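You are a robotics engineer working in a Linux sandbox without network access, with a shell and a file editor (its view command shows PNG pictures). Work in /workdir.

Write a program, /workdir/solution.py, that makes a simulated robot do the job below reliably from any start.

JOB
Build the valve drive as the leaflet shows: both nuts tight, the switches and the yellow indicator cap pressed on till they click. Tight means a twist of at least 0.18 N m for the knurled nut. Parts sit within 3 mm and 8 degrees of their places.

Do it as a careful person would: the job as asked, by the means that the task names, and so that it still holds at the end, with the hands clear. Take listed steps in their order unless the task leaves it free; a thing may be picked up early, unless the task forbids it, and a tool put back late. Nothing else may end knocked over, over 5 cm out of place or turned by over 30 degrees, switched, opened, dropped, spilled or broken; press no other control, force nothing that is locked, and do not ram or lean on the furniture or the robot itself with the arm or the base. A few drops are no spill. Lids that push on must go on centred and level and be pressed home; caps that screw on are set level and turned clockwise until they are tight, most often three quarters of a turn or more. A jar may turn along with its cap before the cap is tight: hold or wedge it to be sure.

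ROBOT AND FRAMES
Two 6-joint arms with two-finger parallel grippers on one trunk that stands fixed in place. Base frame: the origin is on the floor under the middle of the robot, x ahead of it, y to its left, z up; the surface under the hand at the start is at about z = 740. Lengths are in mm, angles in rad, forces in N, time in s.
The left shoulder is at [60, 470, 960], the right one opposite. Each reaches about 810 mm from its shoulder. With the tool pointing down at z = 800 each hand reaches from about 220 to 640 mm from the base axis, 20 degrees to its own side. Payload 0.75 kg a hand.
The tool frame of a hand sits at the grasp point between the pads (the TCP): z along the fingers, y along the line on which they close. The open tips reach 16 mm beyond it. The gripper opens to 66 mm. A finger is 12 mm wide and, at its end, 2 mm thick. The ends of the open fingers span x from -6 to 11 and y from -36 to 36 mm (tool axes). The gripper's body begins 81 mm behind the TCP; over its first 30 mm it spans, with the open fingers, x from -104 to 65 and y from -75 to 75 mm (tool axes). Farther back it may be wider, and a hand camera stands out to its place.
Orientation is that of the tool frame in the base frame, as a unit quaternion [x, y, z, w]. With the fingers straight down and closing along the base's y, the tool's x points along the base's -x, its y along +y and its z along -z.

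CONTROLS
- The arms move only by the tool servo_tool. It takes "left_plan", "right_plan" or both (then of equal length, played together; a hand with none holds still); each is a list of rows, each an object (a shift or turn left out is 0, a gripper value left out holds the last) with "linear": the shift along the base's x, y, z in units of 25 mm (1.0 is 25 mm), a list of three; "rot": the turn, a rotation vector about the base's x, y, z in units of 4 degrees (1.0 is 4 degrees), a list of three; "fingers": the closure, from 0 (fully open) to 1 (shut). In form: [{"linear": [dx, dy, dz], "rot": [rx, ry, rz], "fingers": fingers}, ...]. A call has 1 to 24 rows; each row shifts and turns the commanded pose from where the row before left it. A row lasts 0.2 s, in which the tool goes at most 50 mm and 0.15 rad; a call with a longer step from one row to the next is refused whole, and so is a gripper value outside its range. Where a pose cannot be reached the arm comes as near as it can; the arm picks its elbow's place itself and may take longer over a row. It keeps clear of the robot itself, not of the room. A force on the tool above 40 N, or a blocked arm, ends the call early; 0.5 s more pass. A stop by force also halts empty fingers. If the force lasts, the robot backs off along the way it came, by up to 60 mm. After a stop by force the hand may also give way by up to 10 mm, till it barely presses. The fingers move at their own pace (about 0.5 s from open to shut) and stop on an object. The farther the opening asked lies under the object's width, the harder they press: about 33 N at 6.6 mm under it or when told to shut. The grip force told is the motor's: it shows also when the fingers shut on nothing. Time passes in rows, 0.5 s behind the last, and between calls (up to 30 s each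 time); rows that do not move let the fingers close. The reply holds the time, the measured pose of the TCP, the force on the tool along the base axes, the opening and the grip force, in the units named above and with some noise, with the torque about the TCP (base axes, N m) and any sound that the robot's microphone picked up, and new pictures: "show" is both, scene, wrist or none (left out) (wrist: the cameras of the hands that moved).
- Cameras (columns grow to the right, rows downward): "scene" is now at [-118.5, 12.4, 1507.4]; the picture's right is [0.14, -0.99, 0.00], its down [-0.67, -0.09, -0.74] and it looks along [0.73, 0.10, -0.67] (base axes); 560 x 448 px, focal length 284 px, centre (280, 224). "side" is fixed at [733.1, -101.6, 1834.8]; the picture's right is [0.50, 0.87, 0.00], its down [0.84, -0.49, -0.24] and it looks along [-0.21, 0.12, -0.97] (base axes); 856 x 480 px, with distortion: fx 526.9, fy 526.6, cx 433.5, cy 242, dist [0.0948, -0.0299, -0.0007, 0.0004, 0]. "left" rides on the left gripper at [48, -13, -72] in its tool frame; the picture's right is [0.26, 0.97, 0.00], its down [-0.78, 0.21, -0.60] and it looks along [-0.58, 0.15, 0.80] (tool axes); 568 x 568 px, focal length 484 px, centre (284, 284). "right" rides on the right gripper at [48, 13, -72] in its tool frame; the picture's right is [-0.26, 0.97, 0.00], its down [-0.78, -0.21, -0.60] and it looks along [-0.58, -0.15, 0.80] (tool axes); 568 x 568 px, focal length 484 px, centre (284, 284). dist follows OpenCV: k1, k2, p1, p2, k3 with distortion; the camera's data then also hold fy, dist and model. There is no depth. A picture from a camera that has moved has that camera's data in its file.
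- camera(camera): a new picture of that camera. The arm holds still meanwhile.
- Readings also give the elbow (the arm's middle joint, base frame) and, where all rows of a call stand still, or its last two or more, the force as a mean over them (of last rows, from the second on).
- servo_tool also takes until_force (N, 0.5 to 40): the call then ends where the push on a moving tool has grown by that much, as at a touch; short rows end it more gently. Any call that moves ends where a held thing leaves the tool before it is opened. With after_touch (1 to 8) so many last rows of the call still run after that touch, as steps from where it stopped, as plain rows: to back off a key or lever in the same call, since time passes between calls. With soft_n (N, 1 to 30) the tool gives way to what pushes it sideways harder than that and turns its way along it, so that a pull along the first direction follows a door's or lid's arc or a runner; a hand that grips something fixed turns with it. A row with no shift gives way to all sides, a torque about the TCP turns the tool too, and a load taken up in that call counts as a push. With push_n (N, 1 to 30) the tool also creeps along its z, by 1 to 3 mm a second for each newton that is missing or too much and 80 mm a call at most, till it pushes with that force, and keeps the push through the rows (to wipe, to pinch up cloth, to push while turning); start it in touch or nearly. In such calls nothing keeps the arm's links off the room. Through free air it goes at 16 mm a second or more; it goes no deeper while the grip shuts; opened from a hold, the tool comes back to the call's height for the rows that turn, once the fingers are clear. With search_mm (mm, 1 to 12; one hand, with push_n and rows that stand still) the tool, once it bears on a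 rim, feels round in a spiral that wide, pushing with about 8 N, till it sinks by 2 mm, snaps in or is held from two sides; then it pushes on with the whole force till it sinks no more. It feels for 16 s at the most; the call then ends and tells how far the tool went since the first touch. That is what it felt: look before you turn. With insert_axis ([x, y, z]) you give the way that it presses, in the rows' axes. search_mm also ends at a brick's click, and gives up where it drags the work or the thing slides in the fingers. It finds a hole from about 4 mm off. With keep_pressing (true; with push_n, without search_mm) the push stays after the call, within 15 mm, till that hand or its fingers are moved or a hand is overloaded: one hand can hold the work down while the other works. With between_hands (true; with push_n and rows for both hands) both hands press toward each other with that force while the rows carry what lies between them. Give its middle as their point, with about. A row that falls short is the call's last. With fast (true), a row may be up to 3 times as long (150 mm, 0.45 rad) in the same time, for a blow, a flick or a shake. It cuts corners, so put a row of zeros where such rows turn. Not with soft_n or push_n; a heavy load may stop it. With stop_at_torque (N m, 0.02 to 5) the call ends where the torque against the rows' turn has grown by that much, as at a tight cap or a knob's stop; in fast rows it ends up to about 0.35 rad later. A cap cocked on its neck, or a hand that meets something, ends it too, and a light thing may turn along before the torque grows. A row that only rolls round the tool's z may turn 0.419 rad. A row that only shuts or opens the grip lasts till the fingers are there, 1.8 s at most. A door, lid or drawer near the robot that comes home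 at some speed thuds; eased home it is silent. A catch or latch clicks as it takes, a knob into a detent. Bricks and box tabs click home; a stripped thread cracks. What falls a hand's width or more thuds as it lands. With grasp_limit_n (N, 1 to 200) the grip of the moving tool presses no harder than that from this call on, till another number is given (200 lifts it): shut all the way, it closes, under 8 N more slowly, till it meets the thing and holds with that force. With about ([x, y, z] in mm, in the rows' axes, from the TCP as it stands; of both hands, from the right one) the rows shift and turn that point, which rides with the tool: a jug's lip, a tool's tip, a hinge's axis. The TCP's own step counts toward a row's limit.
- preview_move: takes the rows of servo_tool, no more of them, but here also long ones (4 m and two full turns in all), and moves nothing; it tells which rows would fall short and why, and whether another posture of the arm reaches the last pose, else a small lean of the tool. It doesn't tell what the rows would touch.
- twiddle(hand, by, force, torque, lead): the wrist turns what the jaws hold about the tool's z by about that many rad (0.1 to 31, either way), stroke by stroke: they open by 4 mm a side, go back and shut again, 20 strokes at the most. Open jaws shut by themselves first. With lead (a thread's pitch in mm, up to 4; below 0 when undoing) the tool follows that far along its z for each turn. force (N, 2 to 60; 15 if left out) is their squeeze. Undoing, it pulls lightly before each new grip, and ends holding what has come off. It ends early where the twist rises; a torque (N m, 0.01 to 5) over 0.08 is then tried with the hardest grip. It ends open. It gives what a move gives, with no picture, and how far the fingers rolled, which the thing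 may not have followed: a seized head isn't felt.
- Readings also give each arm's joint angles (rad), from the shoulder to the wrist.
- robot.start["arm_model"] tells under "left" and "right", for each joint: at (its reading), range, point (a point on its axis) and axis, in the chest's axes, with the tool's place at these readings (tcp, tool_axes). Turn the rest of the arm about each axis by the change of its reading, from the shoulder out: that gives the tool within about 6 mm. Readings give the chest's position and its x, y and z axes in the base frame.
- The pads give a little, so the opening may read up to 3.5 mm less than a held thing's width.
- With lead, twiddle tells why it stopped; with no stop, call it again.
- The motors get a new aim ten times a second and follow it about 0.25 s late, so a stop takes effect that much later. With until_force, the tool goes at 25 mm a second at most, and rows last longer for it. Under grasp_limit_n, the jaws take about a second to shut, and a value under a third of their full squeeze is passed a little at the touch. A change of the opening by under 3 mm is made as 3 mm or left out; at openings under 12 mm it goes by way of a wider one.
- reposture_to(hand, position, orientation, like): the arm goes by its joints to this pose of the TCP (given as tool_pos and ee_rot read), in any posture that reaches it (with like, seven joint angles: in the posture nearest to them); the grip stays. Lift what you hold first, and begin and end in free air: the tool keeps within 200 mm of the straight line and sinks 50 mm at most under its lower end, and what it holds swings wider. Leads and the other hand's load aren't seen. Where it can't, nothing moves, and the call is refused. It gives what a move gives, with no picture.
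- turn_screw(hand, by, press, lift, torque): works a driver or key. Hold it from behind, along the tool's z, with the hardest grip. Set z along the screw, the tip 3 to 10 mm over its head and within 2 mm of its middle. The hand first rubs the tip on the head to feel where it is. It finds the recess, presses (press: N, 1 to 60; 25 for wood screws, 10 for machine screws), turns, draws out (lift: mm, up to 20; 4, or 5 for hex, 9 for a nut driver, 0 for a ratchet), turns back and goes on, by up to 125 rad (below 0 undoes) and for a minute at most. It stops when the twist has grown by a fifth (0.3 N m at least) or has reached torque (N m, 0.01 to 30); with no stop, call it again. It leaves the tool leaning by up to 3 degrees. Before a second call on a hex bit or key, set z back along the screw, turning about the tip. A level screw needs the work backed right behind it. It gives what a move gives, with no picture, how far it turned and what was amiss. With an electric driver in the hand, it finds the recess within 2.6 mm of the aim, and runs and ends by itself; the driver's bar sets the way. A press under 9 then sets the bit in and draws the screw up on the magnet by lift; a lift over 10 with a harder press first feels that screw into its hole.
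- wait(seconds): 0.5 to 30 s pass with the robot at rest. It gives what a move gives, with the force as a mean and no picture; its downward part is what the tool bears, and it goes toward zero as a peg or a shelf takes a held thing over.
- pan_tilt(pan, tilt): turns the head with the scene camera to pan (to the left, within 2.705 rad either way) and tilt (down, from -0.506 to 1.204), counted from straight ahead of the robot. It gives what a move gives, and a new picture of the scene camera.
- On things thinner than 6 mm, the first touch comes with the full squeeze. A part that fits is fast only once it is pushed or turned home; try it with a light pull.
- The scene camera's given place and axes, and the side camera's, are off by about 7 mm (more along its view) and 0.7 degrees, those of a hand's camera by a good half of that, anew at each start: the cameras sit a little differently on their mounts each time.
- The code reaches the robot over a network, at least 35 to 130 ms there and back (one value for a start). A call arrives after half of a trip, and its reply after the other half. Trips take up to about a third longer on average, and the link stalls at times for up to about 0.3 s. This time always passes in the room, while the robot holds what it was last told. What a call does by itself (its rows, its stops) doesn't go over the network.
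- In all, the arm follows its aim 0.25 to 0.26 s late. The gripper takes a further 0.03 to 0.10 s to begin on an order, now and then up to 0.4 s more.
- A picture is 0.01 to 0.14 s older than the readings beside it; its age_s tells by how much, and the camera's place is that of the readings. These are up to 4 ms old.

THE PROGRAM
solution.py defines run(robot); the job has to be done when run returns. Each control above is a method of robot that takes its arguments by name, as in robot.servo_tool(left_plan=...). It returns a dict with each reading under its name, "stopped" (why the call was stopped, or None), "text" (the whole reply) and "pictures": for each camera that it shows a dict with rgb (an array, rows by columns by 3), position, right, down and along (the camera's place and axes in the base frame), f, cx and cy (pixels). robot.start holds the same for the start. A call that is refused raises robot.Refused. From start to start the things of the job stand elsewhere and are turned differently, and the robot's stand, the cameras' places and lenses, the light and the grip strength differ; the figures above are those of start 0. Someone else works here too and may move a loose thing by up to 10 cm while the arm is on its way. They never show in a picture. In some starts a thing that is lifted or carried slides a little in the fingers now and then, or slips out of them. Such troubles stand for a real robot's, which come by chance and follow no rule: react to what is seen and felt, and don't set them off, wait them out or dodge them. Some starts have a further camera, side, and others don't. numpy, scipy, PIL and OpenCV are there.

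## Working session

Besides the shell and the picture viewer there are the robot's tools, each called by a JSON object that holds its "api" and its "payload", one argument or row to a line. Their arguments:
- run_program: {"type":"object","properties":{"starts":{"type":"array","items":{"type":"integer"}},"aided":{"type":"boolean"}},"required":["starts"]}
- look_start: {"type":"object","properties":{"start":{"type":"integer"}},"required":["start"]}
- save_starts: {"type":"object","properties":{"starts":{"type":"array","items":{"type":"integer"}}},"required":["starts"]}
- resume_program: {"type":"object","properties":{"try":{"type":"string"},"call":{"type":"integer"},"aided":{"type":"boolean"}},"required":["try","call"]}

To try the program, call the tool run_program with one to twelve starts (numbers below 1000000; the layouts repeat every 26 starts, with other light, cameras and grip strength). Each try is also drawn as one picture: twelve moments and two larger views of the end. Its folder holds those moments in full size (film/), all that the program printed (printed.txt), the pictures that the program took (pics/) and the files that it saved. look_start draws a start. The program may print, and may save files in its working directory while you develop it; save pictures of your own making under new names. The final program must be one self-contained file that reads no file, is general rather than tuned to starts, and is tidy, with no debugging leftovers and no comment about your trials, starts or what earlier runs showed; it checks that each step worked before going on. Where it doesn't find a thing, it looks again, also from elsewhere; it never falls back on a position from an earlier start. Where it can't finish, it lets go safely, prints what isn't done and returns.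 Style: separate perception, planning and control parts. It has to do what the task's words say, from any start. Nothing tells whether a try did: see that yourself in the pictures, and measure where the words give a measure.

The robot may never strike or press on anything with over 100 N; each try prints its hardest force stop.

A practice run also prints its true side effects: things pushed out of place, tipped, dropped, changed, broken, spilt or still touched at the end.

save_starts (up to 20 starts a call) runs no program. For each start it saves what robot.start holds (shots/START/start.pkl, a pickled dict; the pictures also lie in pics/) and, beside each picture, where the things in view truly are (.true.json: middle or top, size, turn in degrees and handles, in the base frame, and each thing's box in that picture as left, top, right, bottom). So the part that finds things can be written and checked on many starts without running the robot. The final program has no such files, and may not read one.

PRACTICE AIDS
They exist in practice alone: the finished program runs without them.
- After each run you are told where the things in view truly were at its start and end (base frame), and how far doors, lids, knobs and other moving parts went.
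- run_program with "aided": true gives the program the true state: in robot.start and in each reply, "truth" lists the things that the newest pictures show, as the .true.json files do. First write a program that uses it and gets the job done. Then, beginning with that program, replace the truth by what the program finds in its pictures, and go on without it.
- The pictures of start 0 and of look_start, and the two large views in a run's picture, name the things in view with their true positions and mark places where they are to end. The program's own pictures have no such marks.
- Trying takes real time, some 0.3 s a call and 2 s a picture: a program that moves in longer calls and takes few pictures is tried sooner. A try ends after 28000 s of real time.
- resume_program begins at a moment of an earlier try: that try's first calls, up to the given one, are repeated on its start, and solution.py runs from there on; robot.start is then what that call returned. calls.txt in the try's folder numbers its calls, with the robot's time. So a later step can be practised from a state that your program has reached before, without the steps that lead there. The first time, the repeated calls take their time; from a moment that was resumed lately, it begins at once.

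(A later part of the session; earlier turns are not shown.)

```bash
cd /workdir; cat src/s40_finding.py src/s42_spotting.py; cat dev/full.py dev/rig.py dev/logs.py
```

```text
from s38_room import *  # LINK

# =====================================================================================
# Perception: finding the furniture of the job
# =====================================================================================


def trays_in_overview(picture):
    """Rough poses of the two blue trays in the scene camera's picture, by side."""
    grid = np.stack(np.meshgrid(np.arange(picture.width), np.arange(picture.height)), -1)
    points = picture.on_level(grid, BENCH_Z + 7)
    ahead = (np.abs(points[..., 0] - 540) < 330) & (np.abs(points[..., 1]) < 750)
    blueness = np.median(picture.colour[ahead & (np.abs(points[..., 0] - 560) < 120)], 0) - picture.colour
    blue = (ahead & (blueness[..., 2] + 0.5 * blueness[..., 1] > 0.2)).astype(np.uint8)
    count, labels, stats, _ = cv2.connectedComponentsWithStats(cv2.morphologyEx(blue, cv2.MORPH_CLOSE, np.ones((3, 3))))
    trays = []
    for label in 1 + np.argsort(-stats[1:, cv2.CC_STAT_AREA])[:2]:
        centre, sides, angle = cv2.minAreaRect(points[labels == label][:, :2].astype(np.float32))
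        if min(sides) > 120:
            trays.append(pose([*centre, BENCH_Z], rot_z(wrap(angle * DEG, np.pi / 2))))
    return dict(zip(HANDS, sorted(trays, key=lambda T: -T[1, 3]))) if len(trays) == 2 else {}


def leaflet_in_overview(picture, casting):
    """The leaflet's pose, corrected by where the same picture puts the casting."""
    yaw = heading(casting[:3, 0])
    seen = sweep(picture, casting_body(), casting[:3, 3], (54, 54), 3, [yaw], 2, 1)
    drift = casting[:3, 3] - seen[0][:3, 3] if seen else np.zeros(3)
    body, fits = leaflet_body(), []
    spread = picture.spread([8, 8, 4], np.array([1, 2, 2]) * DEG)
    for T in sweep(picture, body, casting[:3, 3] + [210, 0, 0], (140, 230), 7, np.arange(-30, 31, 2.5) * DEG, 2):
        expected = inv(picture.camera) @ T
        fits.append(refine(picture, body, expected, expected, spread, (4, 3)))
    best = max(fits, key=lambda fit: fit.agreement, default=None)
    return shifted(picture.camera @ best.pose, drift) if best and best.agreement > 0.55 else None


def casting_in(picture, body, centre, rng):
    """The best fit of the casting within 130 mm of a point."""
    spread, fits = picture.spread([7, 7, 9], 2.5 * DEG), []
    for T in sweep(picture, body, centre, (130, 130), 6.5, np.arange(0, 180, 4) * DEG, 6):
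        for turn in (0, np.pi):
            fits.append(locate(picture, body, inv(picture.camera) @ T @ pose(R=rot_z(turn)), spread, rng, 2))
    return max(fits, key=lambda fit: fit.agreement * min(fit.support, 250), default=Fit(None))
from s40_finding import *  # LINK

# =====================================================================================
# Perception: finding the loose parts by colour and outline
# =====================================================================================

# Hue and its tolerance (degrees), and the ranges of saturation and log brightness, against the bench's grey.
COLOURS = {"brass": (74, 5, (0.42, 0.74), (-1.2, 0.8)), "yellow": (81, 5, (0.64, 1.5), (-1.2, 0.8)),
           "orange": (54, 9, (0.36, 1.3), (-1.3, 0.8)), "red": (28, 10, (0.45, 1.4), (-1.5, 0.5)),
           "green": (174, 12, (0.27, 0.9), (-1.6, 0.5)), "teal": (209, 11, (0.14, 0.9), (-1.4, 0.4)),
           "beige": (73, 22, (0.07, 0.22), (-0.6, 0.8)), "white": (0, 400, (-1, 0.07), (-0.3, 0.9)),
           "black": (0, 400, (-1, 0.1), (-3.0, -0.55))}
FOUND, SURE = 0.58, 0.68             # agreements from which a fit counts, and needs no second look
MAP_PITCH = 1.5          # mm per pixel of a rectified map
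SWITCH_LIES = ([pose()] + [pose([0, 8, 5.7], rot_x(np.pi / 2)), pose([0, -8, 5.7], rot_x(-np.pi / 2))]
               + [pose(R=rot_z(turn)) @ pose([-8, 0, 13.75], rot_y(np.pi / 2)) for turn in (0, np.pi)])


def bench_grey(picture):
    colours = picture.colour[::4, ::4].reshape(-1, 3)
    colours = colours[(np.abs(colours[:, 1:]) < 0.14).all(1)]
    return np.median(colours[colours[:, 0] > np.percentile(colours[:, 0], 90) - 0.4], 0)


def likeness(colours, name):
    """How well colours, taken against the bench's grey, match a named one (0 to 1)."""
    hue, tolerance, saturations, brightnesses = COLOURS[name]

    def within(value, bounds, soft):
        return np.clip(np.minimum(value - bounds[0], bounds[1] - value) / soft + 0.5, 0, 1)
    off = wrap(np.arctan2(colours[..., 2], colours[..., 1]) / DEG - hue, 360)
    return (within(off, (-tolerance, tolerance), 4) * within(colours[..., 0], brightnesses, 0.2)
            * within(np.hypot(colours[..., 1], colours[..., 2]), saturations, 0.06)).astype(np.float32)


def colour_match(picture, kind, T):
    """How well the kind's coloured marks show at pose T (camera frame), going by the worst one in view."""
    matches = []
    for name, points in kind.marks:
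        points = points[~kind.body.hides(points, inv(T)[:3, 3], -0.4)]
        seen = apply(T, points)
        seen = seen[picture.shows(seen)]
        if len(seen) >= 3:
            colours = picture.sample(picture.colour, picture.project(seen)[None])[0] - picture.grey
            matches.append(float(likeness(colours, name).mean()))
    return min(matches, default=0.5)


def fit_part(picture, kind, expected, covariance, rng, keep=2):
    """A part's fit near its expected pose (camera frame); the agreement also reflects its colours."""
    fit = locate(picture, kind.body, expected, covariance, rng, keep)
    if kind in (MOTOR, *GEARS[1:], WHEEL):      # their teeth blur, but their colours are telling
        fit.agreement **= 0.5
    fit.agreement *= min(1.0, 0.25 + 1.25 * colour_match(picture, kind, fit.pose))
    if not kind.copies:
        fit.pose = fit.pose @ pose(R=rot_z(heading(fit.pose[:3, :3].T @ expected[:3, 0])))
    return fit


class LevelMap:
    """The picture laid out flat on a level plane of the room."""

    def __init__(self, picture, z):
        self.picture, self.z = picture, z
        corners = picture.on_level([(u, v) for u in (0, picture.width) for v in (0, picture.height)], z)[:, :2]
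        below = picture.camera[:2, 3]
        self.low, high = np.maximum(corners.min(0), below - 450), np.minimum(corners.max(0), below + 450)
        xs, ys = (np.arange(a, b, MAP_PITCH) for a, b in zip(self.low, high))
        grid = np.stack(np.broadcast_arrays(xs[None], ys[:, None], z), -1)
        self.pixels = picture.project(apply(inv(picture.camera), grid)).astype(np.float32)

    def of(self, image):
        return cv2.remap(image, self.pixels[..., 0], self.pixels[..., 1], cv2.INTER_LINEAR)

    def point(self, column_row):
        return np.r_[self.low + MAP_PITCH * np.asarray(column_row, float), self.z]

    @staticmethod
    def ring_mean(image, inner, outer):
        span = np.arange(-int(outer / MAP_PITCH) - 1, int(outer / MAP_PITCH) + 2) * MAP_PITCH
        radius = np.hypot(span, span[:, None])
        kernel = ((radius >= inner) & (radius <= outer)).astype(np.float32)
        return cv2.filter2D(image, -1, kernel / kernel.sum(), borderType=cv2.BORDER_CONSTANT)


def open_bench(picture, room):
    """Mask of the pixels that show neither the fingers, the casting, the leaflet nor the far room."""
    coarse = np.stack(np.meshgrid(np.arange(2, picture.width, 4), np.arange(2, picture.height, 4)), -1)
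    points = picture.on_level(coarse.reshape(-1, 2), BENCH_Z + 1)
    free = picture.shows(apply(inv(picture.camera), points), 0) & (np.abs(points[:, 0] - 530) < 330)
    for thing in room.things():
        if thing.kind is None and thing not in room.trays.values():
            back = inv(thing.pose)
            free[free] = ~thing.body.hides(apply(back, points[free]), apply(back, picture.camera[:3, 3]), 2)
    return cv2.resize(free.reshape(coarse.shape[:2]).astype(np.float32), (picture.width, picture.height))


def face_centres(picture, kind, alike, count):
    """Points of the room at which the kind's round face stands out most."""
    height, radius, bore = kind.face
    flat = LevelMap(picture, BENCH_Z + 3 + height)
    slope = np.sqrt((picture.slope_u ** 2 + picture.slope_v ** 2).sum(-1))
    edges, alike = flat.of(slope / (slope + 1.5 * EDGE_CONTRAST)), flat.of(alike)
    merit = flat.ring_mean(alike, bore, radius)
    if kind.colour == "white":
        merit *= 1.5 * (flat.ring_mean(edges, radius, radius + 2) - flat.ring_mean(edges, radius + 5, radius + 8)
                        + flat.ring_mean(edges, 2, 7) / 2)
    else:
        merit -= 0.7 * flat.ring_mean(alike, kind.radius + 2, kind.radius + 6)
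    if bore > 4:
        merit -= 0.25 * flat.ring_mean(alike, 0, bore - 2)
    for _ in range(count):
        _, best, _, at = cv2.minMaxLoc(merit)
        if best < 0.3:
            break
        cv2.circle(merit, at, int(1.1 * kind.radius / MAP_PITCH), 0, -1)
        yield flat.point(at)


def weights_round(picture, image, centre, radii):
    """Angles round a point of the room, and the image's mean along each over these radii."""
    angles = np.arange(72) * 5 * DEG
    points = centre + np.asarray(radii)[:, None, None] * np.c_[np.cos(angles), np.sin(angles), 0 * angles]
    return angles, picture.sample(image, picture.project(apply(inv(picture.camera), points))).mean(0)


def plate_guesses(picture, alike):
    flat = LevelMap(picture, BENCH_Z + 18)
    label = cv2.morphologyEx((flat.of(alike) > 0.4).astype(np.uint8), cv2.MORPH_CLOSE, np.ones((5, 5)))
    for outline in cv2.findContours(label, cv2.RETR_EXTERNAL, cv2.CHAIN_APPROX_NONE)[0]:
        centre, sides, angle = cv2.minAreaRect(outline)
        if 38 < max(sides) * MAP_PITCH < 75 and 3 < min(sides) * MAP_PITCH < 12:
            yaw = (angle + 90 * (sides[1] > sides[0])) * DEG
            yield [pose(flat.point(centre), rot_z(yaw + turn)) @ pose([-np.mean(LABEL_X), -np.mean(LABEL_Y), -PLATE])
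                   for turn in (0, np.pi)]


def guesses(picture, room, kind, alike):
    """For each likely place of a part of this kind, the poses in which it may be lying there."""
    if kind is TOP_PLATE:
        yield from plate_guesses(picture, alike)
        return
    for centre in face_centres(picture, kind, alike, 4):
        centre = picture.on_level(picture.project(apply(inv(picture.camera), centre)), room.floor(centre) + kind.face[0])
        lies, yaw = [pose()], 0.0
        if kind in CAMS:
            angles, weights = weights_round(picture, alike, centre, (12.5, 13.5, 14.5))
            yaw = np.angle(weights ** 2 @ np.exp(1j * angles)) + np.pi / 2
        elif kind is CAP:
            angles, weights = weights_round(picture, alike, centre, (4, 6, 8))
            yaw = np.angle((1 - weights) @ np.exp(2j * angles)) / 2
        elif kind is SWITCH:
            angles, weights = weights_round(picture, alike, centre, (9, 11, 13, 15))
            lies, yaw = SWITCH_LIES, np.angle(weights @ np.exp(2j * angles)) / 2
        yield [pose(centre - kind.face[0] * Z, rot_z(yaw)) @ lie for lie in lies]


def may_be_propped(room, part):
    rim = apply(part.pose, part.corners)
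    props = [thing for thing in room.things() if thing.kind in (None, TOP_PLATE) and thing is not part]
    return any(thing.body.distance(apply(inv(thing.pose), rim)).min() < 2 for thing in props)


def levelled(part):
    """The part's pose, turned about its middle so that the face which is lowest lies flat."""
    axes = part.pose[:3, :3].T
    up = axes[np.argmax(np.abs(axes[:, 2]))]
    return turned(part.pose, shortest_turn(up * np.sign(up[2]), Z), part.middle)


def refit(picture, room, part, rng, shift=4.0, turn=5 * DEG):
    """Fit a loose part near where it is believed to be: lying flat, unless it fits clearly better tilted."""
    kind = part.kind
    yaw = turn if kind.copies else max(kind.yaw_period / 2.5, 0.01)

    def near(T, height, tilt):
        expected = inv(picture.camera) @ T
        spread = picture.spread([shift, shift, height], [tilt, tilt, yaw])
        return fit_part(picture, kind, expected, carried(spread, -expected[:3, 2] * kind.height / 2), rng)
    if kind is TOP_PLATE:
        return near(part.pose, 1 + shift, 0.7 * shift * DEG)
    flat = levelled(part)
    hover = apply(flat, part.corners)[:, 2].min() - room.floor(part.middle)
    if abs(hover) < 4.5:
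        sight = part.middle - picture.camera[:3, 3]
        fit = near(shifted(flat, -hover * sight / min(sight[2], -0.4 * norm(sight))), 0.6, 1.0 * DEG)
    if abs(hover) >= 4.5 or fit.agreement < 0.8:
        free = near(flat, 2.5, 1.0 * DEG)
        fit = free if abs(hover) >= 4.5 or free.agreement > fit.agreement + 0.05 else fit
    if norm(gap(levelled(part), part.pose)[3:]) > 3 * DEG or may_be_propped(room, part):
        tilted = near(part.pose, 4, 12 * DEG)
        fit = tilted if tilted.agreement > fit.agreement + 0.04 else fit
    return fit


def spot_parts(picture, room, kinds, rng):
    """Add the parts of these kinds that the picture shows to the room, or improve those known already."""
    free, colours = open_bench(picture, room), picture.colour - picture.grey
    for kind in kinds:
        for poses in guesses(picture, room, kind, likeness(colours, kind.colour) * free):
            shift, turn = (7, 3 * DEG) if kind is TOP_PLATE else (2.5, 12 * DEG)
            trials = [Thing(kind.body, T, kind) for T in poses]
            fit = max((refit(picture, room, trial, rng, shift, turn) for trial in trials), key=lambda fit: fit.agreement)
            whole = picture.shows(apply(fit.pose, trials[0].corners)).mean()
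            if fit.agreement > FOUND and whole > 0.6:
                room.note(Thing(kind.body, picture.camera @ fit.pose, kind, fit.agreement * (0.5 + whole / 2)))
"dev run of the whole builder with logs"
from rig import *
import resource
def attach(robot,B):
    robot.watch(B.arms); robot.B=B; robot.marks={}
    def log(*a):
        line='%d %.0fs '%(robot.n,robot.t)+' '.join('%.2f'%x if isinstance(x,float) else str(x) for x in a)
        robot.notes.append(line)
        with open('notes.txt','a') as f: f.write(line+'\n')
        if a[0] in('==','SETBACK'): robot.marks[robot.n]=state(B)
    for m in list(sys.modules.values()):
        if getattr(m,'__name__','')[:1]=='s' and m.__name__[1:3].isdigit(): m.log=log
    return log
def state(B):
    room=B.room
    return copy.deepcopy(dict(cal=room.calibration.__dict__,trays={k:t.pose for k,t in room.trays.items()},leaflet=room.leaflet.pose if room.leaflet else None,
        parts=[(q.kind.name,q.pose,q.quality,q.fast) for q in room.parts],fitted=[STEPS.index(s) for s in room.fitted],greys=B.eyes.greys,
        lost={k.name:v for k,v in room.lost.items()},picked_at=B.handler.picked_at,
        arms={h:dict({k:v for k,v in a.__dict__.items() if k in('command','synced','bias','width','gripped','in_hand')},held=room.parts.index(a.held) if a.held in room.parts else None) for h,a in B.arms.items()}))
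def put(B,S):
    room=B.room; room.calibration.__dict__.update(S['cal']); by={k.name:k for k in KINDS}; room.casting_found=True
    room.trays={k:Thing(tray_body(k),T,quality=.8) for k,T in S['trays'].items()}; room.leaflet=Thing(leaflet_body(),S['leaflet'])
    for n,T,q,fast in S['parts']: room.parts.append(Thing(by[n].body,T,by[n],q)); room.parts[-1].fast=fast
    for i in S['fitted']:
        p=Thing(STEPS[i].kind.body,pose(),STEPS[i].kind); room.parts.append(p); room.fit(STEPS[i],p)
    for h,a in B.arms.items():
        s=dict(S['arms'][h]); held=s.pop('held'); a.__dict__.update(s); a.held=None if held is None else room.parts[held]
    B.eyes.greys=S['greys']; room.lost={by[k]:v for k,v in S['lost'].items()}; B.handler.picked_at=S['picked_at']
def go(robot,resume=None,last=len(STEPS),limit=2200):
    robot=Spy(robot); B=Builder(robot); log=attach(robot,B); why=''; t0=time.time()
    adv=B.advance
    def advance(step):
        if robot.t>limit: raise RuntimeError('time')
        return adv(step)
    B.advance=advance
    try:
        if resume:
            D=pickle.load(open('/workdir/runs/%s/log.pkl'%resume[0],'rb')); put(B,D['marks'][resume[1]]); robot.n=resume[1]
        else:
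            B.eyes.survey(); log('survey',' '.join('%s:%.2f'%(p.kind.name[:8],p.quality) for p in B.room.parts))
        for step in STEPS[:last]:
            if step not in B.room.fitted: B.carry_out(step)
    except Setback as s: why=str(s)
    except Exception: why=traceback.format_exc()[-400:]; log(why)
    robot.marks[robot.n]=state(B)
    try: B.withdraw()
    except Exception: why+=traceback.format_exc()[-200:]
    robot.save(marks=robot.marks,**{'final':state(B)})
    print('fitted',len(B.room.fitted),'setbacks',sum('SETBACK' in n for n in robot.notes),'%.0fs'%robot.t,'cpu %.0f'%time.process_time(),'MB',resource.getrusage(resource.RUSAGE_SELF).ru_maxrss//1024,why)
import sys,pickle,time,glob,os,importlib,traceback; sys.path.insert(0,'/workdir/src'); sys.path.insert(0,'/workdir/dev')
_last=sorted(os.path.basename(f)[:-3] for f in glob.glob('/workdir/src/s*.py'))[-1]
exec('from %s import *'%_last)
np.set_printoptions(precision=1,suppress=True,linewidth=200)
class Spy:
    "robot wrapper: keeps the newest truth, and a log of calls"
    def __init__(s,robot):
        s.r=robot; s.start=robot.start; s.Refused=robot.Refused; s.truth={}; s.last=None; s.n=0; s.t=0; s.now=None; s.note(robot.start)
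        s.calls=[]; s.shots=[]; s.notes=[]; s.tag=''; s.arms={}
    def note(s,r):
        s.t=r.get('time_s',s.t)
        if r.get('truth'):
            s.now=r['truth']
            for t in r['truth']:
                k=t['name']; L=s.truth.setdefault(k,[])
                two=k in('spacer sleeve','switch cam','knurled nut','limit switch')
                d=[np.linalg.norm(np.subtract(t['centre'],o['centre'])) for o in L]
                if d and (not two or min(d)<5 or len(L)==2): L[int(np.argmin(d))]=t
                else: L.append(t)
    def __getattr__(s,k):
        f=getattr(s.r,k)
        def g(**kw):
            r=f(**kw); s.n+=1; s.note(r); s.last=r
            fr=sys._getframe(1); st=[]
            while fr and len(st)<9: st.append(fr.f_code.co_name); fr=fr.f_back
            s.calls.append(dict(n=s.n,name=k,stack=st,tag=s.tag,kw=kw,r={a:b for a,b in r.items() if a not in('pictures',)},
                cmd={h:a.command.copy() for h,a in s.arms.items()},sag={h:a.bias.copy() for h,a in s.arms.items()},
                state=next(iter(s.arms.values())).calibration.state.copy() if s.arms else None))
            return r
        return g
    def watch(s,arms):
        s.arms=arms
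        for a in arms.values():
            def pic(a=a,f=a.picture):
                p=f(); sh={k:v for k,v in s.last['pictures'][a.hand].items() if k!='rgb'}
                fr=sys._getframe(1); st=[]
                while fr and len(st)<7: st.append(fr.f_code.co_name); fr=fr.f_back
                room=a.room
                s.shots.append(dict(h=a.hand,tag=s.tag,stack=st,n=s.n,shot=sh,joints=a.joints,opening=a.opening,truth=s.last.get('truth'),cal=copy.deepcopy(a.calibration),
                    held=a.held.kind.name if a.held else None,in_hand=a.in_hand,parts=[(q.kind.name,q.pose) for q in room.parts],fitted=[STEPS.index(f) for f in room.fitted],
                    trays={k:t.pose for k,t in room.trays.items()},leaflet=room.leaflet.pose if room.leaflet else None))
                return p
            a.picture=pic
    def save(s,**more):
        pickle.dump(dict(calls=s.calls,shots=s.shots,truth=s.truth,notes=s.notes,**more),open('log.pkl','wb'))
def tpose(t): return pose(t['centre'][:2]+[t['foot_top_z'][0]],rot_z(t['yaw']*DEG))
import sys,glob,json; sys.path.insert(0,'/workdir/dev')
from rig import *
from viz import *
BYNAME={k.name:k for k in KINDS}
NAMES={'drive motor':MOTOR,'small gear':GEARS[0],'medium gear':GEARS[1],'large gear':GEARS[2],'output wheel':WHEEL,'top plate':TOP_PLATE,'spacer sleeve':SLEEVE,'knurled nut':NUT,'limit switch':SWITCH,'indicator cap':CAP,'switch cam':CAMS[0]}
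def load(run,start=None):
    d=glob.glob('/workdir/runs/%03d_start%s'%(run,'*' if start is None else start))
    if start is None: return [load(run,int(x.split('start')[1])) for x in sorted(d) if os.path.exists(x+'/log.pkl')]
    d=d[0]; D=pickle.load(open(d+'/log.pkl','rb')); D['dir']=d; D['start']=start
    for h in HANDS:
        fs=sorted((f for f in glob.glob(d+'/pics/*_%s.png'%h) if not os.path.basename(f).startswith('000')),key=lambda f:int(os.path.basename(f).split('_')[0]))
        L=[sh for sh in D['shots'] if sh['h']==h]
        for sh,f in zip(L[::-1],fs[::-1]): sh['file']=f; sh['start']=start; sh['D']=D
    return D
def pic_of(sh,cal=None):
    p=Picture(dict(sh['shot'],rgb=cv2.imread(sh['file'])[...,::-1])); cal=cal or sh['cal']; m=cal.mount(sh['h'])
    p.camera=cal.tool(sh['h'],sh['joints'])@m; p.blockers.append((finger_solids(sh['opening']),inv(m),.6)); p.hand=sh['h']; p.joints=sh['joints']
    return p
def reading(c,h): return pose(c['r'][h+'_tool_pos'],Rotation.from_quat(c['r'][h+'_ee_rot']).as_matrix())
```

```bash
cd /workdir; cat dev/exp_roll.py; cat tools/plan_test.py tools/sub.py tools/shots.py tools/calls.py; ls runs
```

```text
import sys,json; sys.path.insert(0,'/workdir/dev')
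from full import *
def layout(robot):
    c=[t for t in robot.start['truth'] if 'casting' in t['name']][0]['centre']; best=None
    for n in range(26):
        for t in json.load(open('/workdir/shots/%d/pics/000_scene.true.json'%n)) if False else TR[n]:
            if 'casting' in t['name']:
                d=norm(np.subtract(t['centre'],c)); best=min(best or (d,n),(d,n))
    return best[1]
TR={}
for n in range(26):
    f=glob.glob('/workdir/shots/%d/**/*scene*.true.json'%n,recursive=True)[0]; j=json.load(open(f)); TR[n]=j if isinstance(j,list) else j['things']
def probe(robot,B):
    out=[]; arm=B.arms['right']; arm.sync()
    for x,y,lean,roll,az in itertools.product(range(130,430,36),(-130,90),(0,25,45,56,-30),(0,90,180),(0,-.6)):
        R=tool_axes(bearing('right',np.array([x,y]))+az,lean*DEG)@rot_z(roll*DEG*.9)
        T=pose([x,y,985],R); Ts=np.array([shifted(T,-11*i*Z) for i in range(23)])
        if (az and roll) or not np.isfinite(strain('right',Ts,0,1.0)).all(): continue
        st=gap(T,arm.command); rows=[dict(linear=(st[:3]/25).tolist(),rot=(st[3:]/4/DEG).tolist())]+[dict(linear=[0,0,-11/25])]*22
        try: r=robot.r.preview_move(right_plan=rows); out.append((T,r['text']))
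        except robot.Refused as e: out.append((T,'REF '+str(e)))
    pickle.dump(out,open('probe.pkl','wb')); print(len(out))
def nutz(robot,B):
    w=B.room.calibration.casting(); return [(t['centre'][2],t['yaw']) for t in robot.now if 'nut' in t['name'] and t['centre'][2]>770]
def forced(arm,tools,forces,point):
    qs=[arm.joints_for(T) for T in tools]; cmds,_=arm.led(qs); out=[]
    for q,c,F in zip(qs,cmds,forces):
        T,J=forward(arm.hand,q+arm.calibration.offsets(arm.hand),True)
        out.append(forward(arm.hand,c+J.T@np.r_[F,np.cross(T[:3,:3]@point,F)]/STIFFNESS))
    return out
def crank(robot,B,log,step,nut,down,drag,rows):
    cast=B.room.calibration.casting(); top=apply(cast,step.rest[:3,3]+14*Z); best=None
    for hand,lean in itertools.product(HANDS,range(20,70,4)):
        R=tool_axes(bearing(hand,top),lean*DEG); point=TIP+4.5*X
        Ts=np.array([pose(top+9*rot_z(a)@X-7*Z-R@point,R) for a in range(6)]); c=B.planner.strain(hand,Ts).max()+(lean/40)**2
        if best is None or c<best[0]: best=c,hand,R,lean
    _,hand,R,lean=best; arm=B.eyes.use(hand); log('crank',hand,lean,down,drag,rows); b=bearing(hand,top)
    def at(a,z=0): return pose(top+8.5*rot_z(b-a+np.pi)@X+z*Z-R@point,R)
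    arm.travel(*B.planner.lookout(hand,at(0),40)); B.eyes.seen_on_casting(B.eyes.snap(arm),nut,step.rest); top=apply(B.room.calibration.casting(),step.rest[:3,3]+14*Z)
    arm.move(at(0,8),12,0); arm.settle(at(0,5),point,side=1,height=2.5); arm.move(at(0,-2),4,free=False); arm.push(-down*Z,point,at(0)); log('touch',apply(arm.tool,point)-top,nutz(robot,B))
    for k in range(4):
        z=apply(arm.tool,point)[2]-top[2]; A=np.arange(1,25)*2*np.pi/rows+k*24*2*np.pi/rows
        arm.play(forced(arm,[at(a,z-a0*.1) for a,a0 in zip(A,A-A[0])],[-down*Z-drag*rot_z(b-a+np.pi)@Y for a in A],point))
        log('c',rot_z(-b)@(apply(arm.tool,point)-top),nutz(robot,B),arm.stopped or '')
    arm.move(backed_off(arm.tool),14,free=False); arm.grip(66); B.eyes.snap(arm); log('end',nutz(robot,B))
def roll(robot,B,log,step,nut,side,length):
    cast=B.room.calibration.casting(); mid=apply(cast,step.rest[:3,3]); best=None
    for hand,lean in itertools.product(HANDS,range(44,70,4)):
        R=tool_axes(bearing(hand,mid),lean*DEG); u=rot_z(bearing(hand,mid))@X
        Ts=np.array([pose(mid+9*Z+s*u-R@TIP,R) for s in (-2,length)]); c=B.planner.strain(hand,Ts).max()+(lean/40)**2
        if best is None or c<best[0]: best=c,hand,R,lean,u
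    _,hand,R,lean,u=best; arm=B.eyes.use(hand); log('roll',hand,lean,side,length); v=np.cross(Z,u)
    def at(s,w=0,z=0): return pose(mid+(10+z)*Z+s*u+w*v-R@TIP,R)
    arm.travel(*B.planner.lookout(hand,at(0),40)); B.eyes.seen_on_casting(B.eyes.snap(arm),nut,step.rest); mid=apply(B.room.calibration.casting(),step.rest[:3,3])
    arm.move(backed_off(at(0),25),opening=33); arm.move(at(0),12); arm.settle(at(0),side=1.3); arm.grip(29); log('touch',apply(arm.tool,TIP)-mid,nutz(robot,B))
    for k in range(4):
        z=min((nutz(robot,B) or [(835,)])[0][0]-835,0); Ts=[]; Fs=[]
        for _ in range(2):
            for s,w in [(s,-1) for s in (0,0,.25,.5,.75,1)]+[(s,1) for s in (1,1,.75,.5,.25,0)]: Ts.append(at(s*length,2*w,z)); Fs.append(side*w*v)
        arm.play(forced(arm,Ts,Fs,TIP)); log('r',rot_z(-heading(u))@(apply(arm.tool,TIP)-mid),nutz(robot,B),arm.stopped or '')
    arm.move(at(0,0,z),8,40,free=False); arm.move(backed_off(arm.tool),14,free=False); B.eyes.snap(arm); log('end',nutz(robot,B))
VAR={22:(crank,8,0,12),14:(crank,8,1.2,12),18:(crank,12,1.,24),4:(crank,8,.8,12),10:(crank,12,.6,12),5:(crank,5,.6,24),0:(roll,2,16),17:(roll,3.5,16),23:(roll,2,22)}
def run(robot):
    n=layout(robot); robot=Spy(robot); B=Builder(robot); log=attach(robot,B)
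    try:
        if n not in VAR: return probe(robot,B)
        scan=B.eyes.scan; B.eyes.scan=lambda side,kinds,c,a,b,*r: scan(side,[NUT],c,1 if side=='left' else 2,1 if side=='left' else 4,*r)
        B.eyes.survey(); B.eyes.scan=scan
        step=max(STEPS[8:10],key=lambda s:min(norm(apply(B.room.calibration.casting(),s.seat[:3,3])-SHOULDER[h]) for h in HANDS))
        B.fastener.tighten=lambda s,p:(VAR[n][0](robot,B,log,s,p,*VAR[n][1:]),1/0)
        B.carry_out(step)
    except ZeroDivisionError: pass
    except Exception: print(traceback.format_exc()[-500:])
    robot.save()
import sys,time; sys.path.insert(0,'/workdir/src'); sys.path.insert(0,'/workdir/tools')
from s45_planning import *
import json,glob
def things(s):
    th={}
    for f in glob.glob(f'/workdir/shots/{s}/pics/*.true.json'):
        for t in json.load(open(f))['things']: th[(t['name'],tuple(t['centre']))]=t
    return list(th.values())
NAMES={'drive motor':MOTOR,'small gear':GEARS[0],'medium gear':GEARS[1],'large gear':GEARS[2],'output wheel':WHEEL,'top plate':TOP_PLATE,'spacer sleeve':SLEEVE,'knurled nut':NUT,'limit switch':SWITCH,'indicator cap':CAP}
def room_of(s):
    import pickle,os
    f='/tmp/room%d.pkl'%s
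    if os.path.exists(f):
        D=pickle.load(open(f,'rb')); room=Room(Calibration()); room.calibration.set_casting(D[0]); room.casting_found=True; by={k.name:k for k in KINDS}
        room.trays={k:Thing(tray_body(k),T) for k,T in D[1].items()}; room.leaflet=Thing(leaflet_body(),D[2]); room.parts=[Thing(by[n].body,T,by[n]) for n,T in D[3]]; return room
    room=room_of0(s); pickle.dump((room.calibration.casting(),{k:t.pose for k,t in room.trays.items()},room.leaflet.pose,[(p.kind.name,p.pose) for p in room.parts]),open(f,'wb')); return room
def room_of0(s):
    cal=Calibration(); room=Room(cal); cams=list(CAMS); rng=np.random.default_rng(s)
    for t in things(s):
        if 'casting' in t['name']: cal.set_casting(pose(t['centre'],rot_z(t['yaw']*DEG))); room.casting_found=True; continue
        k=NAMES.get(t['name']) or cams.pop(); R=rot_z(t['yaw']*DEG)
        if k is SWITCH and t['tilt']>45: R=R@rot_x(np.pi/2)
        room.parts.append(Thing(k.body,pose(np.array(t['centre'])-R[:,2]*t['size'][2]/2,R),k))
    c=cal.casting()[:3,3]
    for side in HANDS: room.trays[side]=Thing(tray_body(side),pose([c[0],c[1]-SIDE[side]*280,740]))
    import pickle
    st=pickle.load(open(f'/workdir/shots/{s}/start.pkl','rb')); pic=Picture(st['pictures']['scene']); tr=trays_in_overview(pic)
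    seen=sweep(pic,casting_body(),c,(54,54),3,[heading(cal.casting()[:3,0])],2,1); drift=c-seen[0][:3,3]
    for side,T in tr.items(): room.trays[side].pose=shifted(T,drift)
    if not tr: print('no trays')
    for side,tray in room.trays.items():   # nudge the trays so that they agree with the parts
        def bad(T):
            tray.pose=T; b=0
            for p in room.parts:
                pts=apply(p.pose,p.corners if p.kind is not TOP_PLATE else lattice(range(-110,111,4),(-26,0,26),[0])); 
                if p.kind is WHEEL: b+=.2*norm(apply(inv(T),p.middle)[:2]-[67,-79])*(side=='left'); continue
                b+=max((room.ground(pts)-pts[:,2]).max()-1.2,0)+max((pts[:,2]-room.ground(pts)).min()-1.5,0)
            return b
        T0=tray.pose; tray.pose=min((nudged(T0,np.r_[x,y,0,0,0,a*DEG]) for x in range(-12,13,4) for y in range(-12,13,4) for a in (-2,0,2)),key=lambda T:bad(T)+.02*norm(gap(T,T0)[:3]))
    room.leaflet=Thing(leaflet_body(),pose([max(c[0]+190,room.trays['right'].pose[0,3]+190),c[1]+30,740]))
    return room
if __name__=='__main__':
  for s in map(int,sys.argv[1:] or range(26)):
    room=room_of(s); P=Planner(room); out=[]; t0=time.time()
    for step in STEPS:
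        L=room.of_kind(step.kind)
        if not L: out.append('?'); continue
        part=L[0]; seat=room.calibration.casting()@step.rest; o=''
        for k in range(4):
            tr=P.transfer(part,seat)
            if tr is None: o+='X'; break
            T=tr.goal@tr.grasp; o+='%s%d'%(tr.hand[0].upper(),round(np.degrees(np.arcsin(np.clip(-T[2,0],-1,1))))); part.pose=tr.goal
            if tr.seated: break
        if step.kind is NUT:
            seat=room.calibration.casting()@step.seat; st=P.stroke(part,seat); o+='[%s]'%(st and round(st[2]/DEG))
            if (not st or st[2]<2.1) and hasattr(P,'rolling'):
                r=P.rolling(part,seat); o+='r%s'%(r and round(angle_between(r[1][:3,2],-Z)/DEG))
        part.pose=seat
        if step.kind in PRESSED and not P.pressing(part): o+='!'
        out.append(o); room.fit(step,part)
    print(s,'%.0fs'%(time.time()-t0),' '.join(out),flush=True)
def sub(f,a,b,n=1):
    f='/workdir/src/'+f if '/' not in f else f
    import glob; f=glob.glob(f+'*')[0] if not f.endswith('.py') else f
    s=open(f).read(); assert s.count(a)>=1,(f,a); assert n!=1 or s.count(a)==1,(f,a,s.count(a)); open(f,'w').write(s.replace(a,b))
def between(f,a,b,new):
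    "replace from the start of a up to (not including) b"
    import glob; f=glob.glob('/workdir/src/'+f+'*')[0]; s=open(f).read(); i=s.index(a); j=s.index(b,i) if b else len(s); assert s.count(a)==1,(a,s.count(a)); open(f,'w').write(s[:i]+new+s[j:])
"shots.py RUN START n1,n2,... [scale] [cols]: pictures at these calls with the believed things drawn"
import sys; sys.path.insert(0,'/workdir/dev')
from logs import *
def room_at(sh):
    room=Room(copy.deepcopy(sh['cal'])); room.casting_found=True
    room.trays={k:Thing(tray_body(k),T,quality=.8) for k,T in sh['trays'].items()}
    if sh['leaflet'] is not None: room.leaflet=Thing(leaflet_body(),sh['leaflet'])
    for n,T in sh['parts']: room.parts.append(Thing(BYNAME[n].body,T,BYNAME[n],.8))
    for i in sh['fitted']:
        p=Thing(STEPS[i].kind.body,pose(),STEPS[i].kind); room.parts.append(p); room.fit(STEPS[i],p)
    return room
if __name__=='__main__':
    D=load(int(sys.argv[1]),int(sys.argv[2])); ns=list(map(int,sys.argv[3].split(','))); sc=float(sys.argv[4]) if len(sys.argv)>4 else .8; ims=[]
    for n in ns:
        sh=min(D['shots'],key=lambda s:abs(s['n']-n)); p=pic_of(sh); room=room_at(sh); b=inv(p.camera)
        items=[(t.body,b@t.pose,(0,0,255) if t.kind else (0,255,0)) for t in room.things() if t.kind or t.body is room.assembly] if len(sys.argv)<7 else []
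        ims.append(overlay(p,items,sc,text='%d %s %s'%(sh['n'],sh['h'],sh['stack'][2] if len(sh['stack'])>2 else '')))
    sheet(ims,int(sys.argv[5]) if len(sys.argv)>5 else 3)
import sys; sys.path.insert(0,'/workdir/dev')
from logs import *
D=load(int(sys.argv[1]),int(sys.argv[2])); a,b=int(sys.argv[3]),int(sys.argv[4]); cal=Calibration(); prev={}
for c in D['calls']:
    for h in HANDS:
        if h+'_plan' in c['kw'] or c['kw'].get('hand')==h:
            q=inverse(h,reading(c,h)); cal.state=c['state']; T=cal.tool(h,q); lead=inverse(h,c['cmd'][h])-q-lag_of(q)[0]
            if a<=c['n']<=b:
                print(c['n'],h[0],'%-8s'%[s for s in c['stack'] if s not in('play','follow','move','<genexpr>','g')][0][:8],len(c['kw'].get(h+'_plan',[])),'tip',apply(T,TIP),'dq',np.round((q-prev.get(h,q))*1e3).astype(int),'lead',np.round(lead*1e3).astype(int),'F',np.round(c['r'][h+'_force']).astype(int),c['r'][h+'_gripper_width'],(c['r']['stopped'] or '')[:70],c['r'].get('heard',''))
            prev[h]=q
    if c['name']=='camera' and a<=c['n']<=b: print(c['n'],'camera',c['stack'][3:5])
print(q.round(2))
003_start0
004_start0
005_start0
006_start0
007_start0
007_start20
007_start3
008_start1
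008_start2
009_start0
009_start1
009_start2
009_start3
009_start4
009_start5
009_start6
009_start7
010_start10
010_start13
010_start2
010_start4
010_start7
011_start0
011_start1
011_start2
012_start0
012_start1
013_start0
013_start1
013_start3
013_start5
013_start6
013_start8
014_start10
014_start2
014_start4
015_start2
016_start2
017_start2
018_start2
019_start2
020_start2
021_start2
022_start2
023_start10
023_start14
023_start18
023_start2
023_start22
023_start23
023_start4
023_start5
024_start0
024_start10
024_start14
024_start17
024_start18
024_start2
024_start22
024_start23
024_start4
024_start5
```

```bash
cd /workdir; for s in 0 17 23; do echo "--- $s"; grep -A8 " roll " runs/024_start$s/notes.txt | cut -c1-200; done; echo; grep -E "stroke|turned|snug|SETBACK" runs/023_start10/notes.txt | cut -c1-210 | head -60
```

```text
--- 0
52 68s roll right 44 2 16
54 70s casting False 0.00 0.00 [0. 0. 0. 0. 0. 0.]
54 70s seen 0.64 [ 0.1 -0.4 -0.5 -0.   0.3 -0. ]
57 74s touch [ 0.8 -0.8 10.6] [(835.0, -26.0)]
58 79s r [-0.9  2.4 10.1] [(835.0, -120.0)] 
59 84s r [-0.9  2.6 10.6] [(835.0, 150.0)] 
60 90s r [-1.2  2.5 10. ] [(834.0, 61.0)] 
61 95s r [-0.6  2.4 11. ] [(834.0, -32.0)] 
64 98s end [(834.0, -32.0)]
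--- 17
53 70s roll right 44 3.50 16
55 72s casting False 0.00 0.00 [0. 0. 0. 0. 0. 0.]
55 72s seen 0.65 [ 0.4 -0.4 -0.5 -0.2  0.4 -0. ]
60 78s touch [-0.  -0.3 11.9] [(835.0, -26.0)]
60 78s SETBACK the robot refused a move: row 7 steps farther than a row can; nothing moved
62 80s casting False 0.97 8.75 [-0.1 -0.6 -0.6 -0.1  0.1 -0. ]
62 80s seen 0.62 [ 0.3 -0.2  0.1 -0.2  0.1 -0. ]
62 80s roll right 44 3.50 16
65 82s casting False 0.00 0.00 [0. 0. 0. 0. 0. 0.]
65 82s seen 0.66 [ 0.4 -0.4 -0.5 -0.2  0.3 -0. ]
69 87s touch [-0.9  0.9 10.9] [(835.0, -26.0)]
69 87s SETBACK the robot refused a move: row 7 steps farther than a row can; nothing moved
72 90s casting False 0.00 0.00 [0. 0. 0. 0. 0. 0.]
72 90s seen 0.64 [ 0.5 -0.4 -0.  -0.2  0.2 -0. ]
72 90s roll right 44 3.50 16
75 93s casting False 0.00 0.00 [0. 0. 0. 0. 0. 0.]
75 93s seen 0.68 [ 0.4 -0.3 -0.4 -0.2  0.4 -0. ]
78 96s touch [-0.2  0.4  9.9] [(835.0, -26.0)]
78 96s SETBACK the robot refused a move: row 7 steps farther than a row can; nothing moved
81 99s casting False 0.00 0.00 [0. 0. 0. 0. 0. 0.]
81 99s seen 0.64 [ 0.5 -0.3  0.1 -0.2  0.3 -0. ]
81 99s roll right 44 3.50 16
84 101s casting False 0.00 0.00 [0. 0. 0. 0. 0. 0.]
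84 101s seen 0.65 [ 0.2 -0.1 -0.2 -0.2  0.4 -0. ]
88 106s touch [ 0.1 -1.2  8.2] [(835.0, -26.0)]
88 106s SETBACK the robot refused a move: row 7 steps farther than a row can; nothing moved
90 108s casting False 0.00 0.00 [0. 0. 0. 0. 0. 0.]
90 108s seen 0.65 [ 0.4 -0.2  0.  -0.2  0.2 -0. ]
90 108s roll right 44 3.50 16
93 110s casting False 0.00 0.00 [0. 0. 0. 0. 0. 0.]
93 110s seen 0.67 [ 0.2 -0.3 -0.7 -0.2  0.3 -0. ]
97 115s touch [0.4 0.3 9.6] [(835.0, -26.0)]
97 115s SETBACK the robot refused a move: row 7 steps farther than a row can; nothing moved
99 116s casting False 0.00 0.00 [0. 0. 0. 0. 0. 0.]
99 116s seen 0.63 [ 0.4 -0.2  0.  -0.2  0.2 -0. ]
99 116s roll right 44 3.50 16
102 119s casting False 0.00 0.00 [0. 0. 0. 0. 0. 0.]
102 119s seen 0.66 [ 0.4 -0.3 -0.4 -0.2  0.5 -0. ]
105 122s touch [ 0.1  0.1 11.3] [(835.0, -26.0)]
105 122s SETBACK the robot refused a move: row 7 steps farther than a row can; nothing moved
107 124s casting False 0.00 0.00 [0. 0. 0. 0. 0. 0.]
107 124s seen 0.63 [ 0.5 -0.4 -0.2 -0.2  0.2 -0. ]
107 124s roll right 44 3.50 16
110 126s casting False 0.00 0.00 [0. 0. 0. 0. 0. 0.]
110 126s seen 0.69 [ 0.3 -0.3 -0.5 -0.2  0.4 -0. ]
114 131s touch [ 0.  -0.9  9.8] [(835.0, -26.0)]
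114 131s SETBACK the robot refused a move: row 7 steps farther than a row can; nothing moved
116 133s casting False 0.00 0.00 [0. 0. 0. 0. 0. 0.]
116 133s seen 0.65 [ 0.5 -0.4  0.1 -0.2  0.3 -0. ]
116 133s roll right 44 3.50 16
119 135s casting False 0.00 0.00 [0. 0. 0. 0. 0. 0.]
119 135s seen 0.64 [ 0.4 -0.3 -0.4 -0.2  0.4 -0. ]
124 141s touch [-0.1  0.7  9.1] [(835.0, -26.0)]
124 141s SETBACK the robot refused a move: row 7 steps farther than a row can; nothing moved
127 144s casting False 0.00 0.00 [0. 0. 0. 0. 0. 0.]
127 144s seen 0.64 [ 0.5 -0.3 -0.  -0.1  0.3 -0. ]
127 144s roll right 44 3.50 16
130 147s casting False 0.00 0.00 [0. 0. 0. 0. 0. 0.]
130 147s seen 0.67 [ 0.3 -0.2 -0.4 -0.2  0.4 -0. ]
133 150s touch [-0.3 -0.  11.5] [(835.0, -26.0)]
133 150s SETBACK the robot refused a move: row 7 steps farther than a row can; nothing moved
135 152s casting False 0.00 0.00 [0. 0. 0. 0. 0. 0.]
135 152s seen 0.62 [ 0.4 -0.2  0.2 -0.2  0.2 -0. ]
135 152s roll right 44 3.50 16
138 154s casting False 0.00 0.00 [0. 0. 0. 0. 0. 0.]
138 154s seen 0.65 [ 0.3 -0.3 -0.6 -0.2  0.4 -0. ]
141 158s touch [ 1.9  0.  12. ] [(835.0, -26.0)]
141 158s SETBACK the robot refused a move: row 7 steps farther than a row can; nothing moved
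143 160s casting False 0.00 0.00 [0. 0. 0. 0. 0. 0.]
143 160s seen 0.61 [ 0.5 -0.3  0.2 -0.2  0.2 -0. ]
143 160s roll right 44 3.50 16
146 162s casting False 0.00 0.00 [0. 0. 0. 0. 0. 0.]
146 162s seen 0.67 [ 0.3 -0.3 -0.5 -0.2  0.4 -0. ]
149 166s touch [-0.   0.9 11.9] [(835.0, -26.0)]
149 166s SETBACK the robot refused a move: row 7 steps farther than a row can; nothing moved
152 169s casting False 0.00 0.00 [0. 0. 0. 0. 0. 0.]
152 169s seen 0.63 [ 0.4 -0.3  0.1 -0.2  0.3 -0. ]
152 169s roll right 44 3.50 16
155 172s casting False 0.00 0.00 [0. 0. 0. 0. 0. 0.]
155 172s seen 0.65 [ 0.4 -0.5 -0.6 -0.1  0.4 -0. ]
158 175s touch [ 0.9 -0.1  9.4] [(835.0, -26.0)]
158 175s SETBACK the robot refused a move: row 7 steps farther than a row can; nothing moved
160 177s casting False 0.00 0.00 [0. 0. 0. 0. 0. 0.]
160 177s seen 0.64 [ 0.5 -0.3  0.2 -0.2  0.3 -0. ]
160 177s roll right 44 3.50 16
163 179s casting False 0.00 0.00 [0. 0. 0. 0. 0. 0.]
163 179s seen 0.68 [ 0.5 -0.5 -0.4 -0.1  0.4 -0. ]
166 183s touch [-0.4  0.6 10.2] [(835.0, -26.0)]
166 183s SETBACK the robot refused a move: row 7 steps farther than a row can; nothing moved
169 187s casting False 0.00 0.00 [0. 0. 0. 0. 0. 0.]
169 187s seen 0.64 [ 0.5 -0.4  0.  -0.3  0.2 -0. ]
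169 187s roll right 44 3.50 16
172 189s casting False 0.00 0.00 [0. 0. 0. 0. 0. 0.]
172 189s seen 0.63 [ 0.3 -0.3 -0.5 -0.1  0.4 -0. ]
175 193s touch [0.7 0.  9.9] [(835.0, -26.0)]
175 193s SETBACK the robot refused a move: row 7 steps farther than a row can; nothing moved
177 194s casting False 0.00 0.00 [0. 0. 0. 0. 0. 0.]
177 194s seen 0.63 [ 0.4 -0.2  0.1 -0.1  0.3 -0. ]
177 194s roll right 44 3.50 16
180 197s casting False 0.00 0.00 [0. 0. 0. 0. 0. 0.]
180 197s seen 0.66 [ 0.4 -0.5 -0.5 -0.2  0.3 -0. ]
183 200s touch [-0.2  1.8 10.2] [(835.0, -26.0)]
183 200s SETBACK the robot refused a move: row 7 steps farther than a row can; nothing moved
--- 23
51 75s roll right 52 2 22
54 80s casting False 0.00 0.00 [0. 0. 0. 0. 0. 0.]
54 80s seen 0.63 [ 0.5  0.   0.7 -0.1  0.2 -0. ]
58 85s touch [-0.1 -0.7 10.4] [(835.0, 7.0)]
59 90s r [-2.5  1.7  8.4] [(835.0, -178.0)] 
60 96s r [-0.7  2.  10.6] [(834.0, -30.0)] 
61 101s r [-1.4  1.7 10. ] [(833.0, 138.0)] 
62 106s r [-2.2  1.5  8.9] [(833.0, -47.0)] 
65 110s end [(833.0, -47.0)]

125 175s SETBACK the white gear does not go onto its seat
318 466s stroke left 297.00 0.00
327 487s turned 297.00 6.62 0.05 [10.1 -8.2 -3.4] [ 0.7  1.1 -0.   0.2  0.1  0. ] 
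333 504s turned 297.00 5.15 0.05 [ 6.3 -5.3  0.2] [ 1.7  0.6  0.9 -0.  -0.2  0.2] 
339 521s turned 297.00 4.17 0.05 [ 16.  -11.9  -0.2] [ 1.5  0.5 -0.1 -0.  -0.2  0.1] 
342 529s stroke left 297.00 0.00
349 544s turned 297.00 1.87 0.06 [ 16.1 -11.6  -2.4] [ 1.7  0.7 -0.5  0.3 -0.2  0.2] 
355 560s turned 297.00 2.07 -0.00 [ 5.6 -4.5 -3.1] [ 1.4  0.9 -1.4  0.1 -0.3 -0. ] 
361 577s turned 297.00 1.28 0.03 [11.8 -8.2  0.1] [ 1.1  1.  -0.1  0.2 -0.1 -0. ] 
364 585s stroke left 297.00 0.00
370 591s snug 4.00 0.00 [1.1 3.5 0. ] 24.80
371 593s snug 8.00 0.07 [1.5 1.7 0.7] 24.80
372 594s snug 12.00 -0.01 [-0.3 -1.9 -0.1] 24.80
374 603s turned 297.00 0.00 0.04 [ 4.  -2.6 -6.1] [-0.2  1.3 -1.4  0.6  0.4  0.4] 
381 613s snug 4.00 0.04 [-1.1 -1.6  0.4] 23.70
382 614s snug 8.00 0.04 [-1.4 -0.5  0.4] 23.30
383 616s snug 12.00 0.00 [2.7 0.3 0. ] 23.30
384 619s turned 115.69 0.00 -0.29 [-1.1  1.8  0.3] [-1.8  1.7 -1.7  0.6  0.8  0. ] stopped in row 14 (left hand): the torque grew by the amount asked; th
391 628s snug 4.00 0.29 [ 0.  -1.9  2.9] 24.80
392 629s snug 8.00 0.25 [-0.4 -2.6  2.5] 24.80
393 630s snug 12.00 0.20 [0.9 0.  2. ] 24.60
394 631s snug 16.00 0.08 [-0.7 -2.6  0.8] 24.20
395 632s turned 31.39 0.00 -0.36 [ 6.7 -4.8  2.6] [-1.2 -0.6 -0.5 -0.1  0.4  0. ] stopped in row 4 (left hand): the torque grew by the amount asked; the
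401 638s snug 4.00 0.44 [-1.1 -2.2  4.4] 24.60
424 669s stroke right 297.00 0.00
431 688s turned 297.00 7.08 0.05 [14.  12.9 -2.6] [ 1.5 -0.6 -0.9 -0.  -0.3  0.2] 
437 704s turned 297.00 6.27 0.05 [16.8 16.6  0.1] [ 1.3  0.   0.5  0.1 -0.4  0.1] 
444 721s turned 297.00 5.21 0.08 [3.1 3.2 1. ] [ 1.1 -1.6  0.5 -0.2 -0.2  0.5] 
447 728s stroke right 297.00 0.00
454 744s turned 297.00 3.95 0.05 [14.9 13.4 -2.4] [ 1.3 -1.3 -0.3  0.1 -0.5  0.4] 
460 760s turned 297.00 2.94 0.03 [10.3 10.5 -0.8] [ 0.8 -1.6 -0.  -0.3 -0.3  0.4] 
467 777s turned 297.00 2.26 0.02 [14.1 13.3 -0.2] [ 1.  -0.5  0.1  0.3 -0.3  0.3] 
470 784s stroke right 297.00 0.00
477 800s turned 297.00 0.91 0.05 [16.8 15.6 -3.6] [ 1.2 -0.4 -0.2  0.1 -0.4  0.2] 
482 808s snug 4.00 0.03 [ 2.9 -0.7  0.3] 23.10
483 809s snug 8.00 0.01 [-1.7  0.5  0.1] 23.10
484 810s snug 12.00 0.00 [ 0.6 -2.   0. ] 23.10
485 814s turned 116.46 0.00 -0.23 [-4.6 -3.9  0.2] [ 1.7  2.2 -0.   0.4 -0.6  0. ] stopped in row 14 (right hand): the torque grew by the amount asked; t
491 821s snug 4.00 0.31 [1.3 0.5 3.1] 24.80
492 822s snug 8.00 0.24 [ 0.7 -2.2  2.4] 24.80
493 824s snug 12.00 0.13 [ 1.1 -0.9  1.3] 24.60
494 825s turned 37.64 0.00 -0.09 [-3.4 -4.4 -0.3] [-3.2  2.2 -0.2 -0.4  0.2 -0. ] stopped in row 5 (right hand): the torque grew by the amount asked; th
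500 831s snug 4.00 0.36 [ 1.6 -0.6  3.6] 24.60
501 833s snug 8.00 0.36 [ 0.3 -2.7  3.6] 24.80
502 834s snug 12.00 0.23 [ 2.7 -1.4  2.3] 24.80
503 835s snug 16.00 0.21 [-1.6  0.1  2.1] 24.80
504 836s snug 20.00 0.13 [-1.5  1.5  1.3] 24.40
505 838s turned 37.97 0.00 -0.16 [1.1 2.5 2.7] [-3.4  2.6  0.2 -0.4  0.3 -0. ] stopped in row 5 (right hand): the torque grew by the amount asked; th
510 843s snug 4.00 0.40 [ 2.9 -2.1  4. ] 24.40
511 844s snug 8.00 0.33 [ 1.3 -3.5  3.3] 24.80
512 846s snug 12.00 0.29 [-1.3 -1.5  2.9] 24.80
513 847s snug 16.00 0.23 [-2.   0.   2.3] 24.80
514 848s snug 20.00 0.13 [-1.1  1.3  1.3] 24.60
515 850s turned 55.83 0.00 -0.03 [-4.8 -5.7 -0.3] [-12.5  12.5   0.7   0.5   0.4   0. ] stopped in row 6 (right hand): the held thing left the tool; the comma
520 856s snug 4.00 0.35 [1.1 1.1 3.5] 24.40
521 858s snug 8.00 0.36 [-3.3  1.8  3.6] 24.70
522 859s snug 12.00 0.35 [-3.4  0.8  3.5] 24.80
523 860s snug 16.00 0.26 [-1.4  2.2  2.6] 24.80
524 861s snug 20.00 0.18 [ 0.7 -1.8  1.8] 24.70
525 863s snug 24.00 -0.06 [-3.9  1.4 -0.6] 23.90
```

```bash
cd /workdir; for s in 2 4 5 10 14 18 22 23; do echo "--- $s"; grep -E "SETBACK|==" runs/023_start$s/notes.txt | cut -c1-110 | awk '{k=$3 $4 $5 $6 $7 $8; if (k!=p) print; p=k}' | grep -B1 SETBACK | head -14; done
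```

```text
--- 2
594 865s == switch
623 917s SETBACK the switch is not where it was
764 1153s SETBACK the fingers did not get round the switch
766 1155s SETBACK the left hand was stopped on its way
777 1182s SETBACK the fingers did not get round the switch
781 1185s SETBACK the switch is not where it was
--- 4
66 98s == white gear
75 112s SETBACK no hand can bring the white gear to its seat
--
205 290s == top plate
229 327s SETBACK the fingers did not get round the top plate
--- 5
190 262s == top plate
190 262s SETBACK no hand can bring the top plate to its seat
--- 10
69 100s == white gear
125 175s SETBACK the white gear does not go onto its seat
--- 14
136 168s == sleeve
160 200s SETBACK the fingers did not get round the sleeve
--
242 319s == nut
409 589s SETBACK the nut is not where it was
461 657s SETBACK the fingers did not close on the nut
464 660s SETBACK the nut is not in its place
476 672s SETBACK the left hand was stopped on its way
489 689s SETBACK the nut slipped out of the fingers
572 794s SETBACK the nut was not found
--- 18
62 87s == white gear
65 95s SETBACK the white gear is not where it was
--
204 278s == top plate
213 293s SETBACK the fingers did not get round the top plate
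--- 22
250 342s == nut
493 718s SETBACK the nut is not seen on its post
--- 23
853 1253s == switch
859 1264s SETBACK the switch is not where it was
895 1324s == switch
898 1332s SETBACK the switch is not where it was
--
961 1425s == orange cam
973 1444s SETBACK the orange cam slipped out of the fingers
1058 1564s SETBACK the orange cam was not found
```

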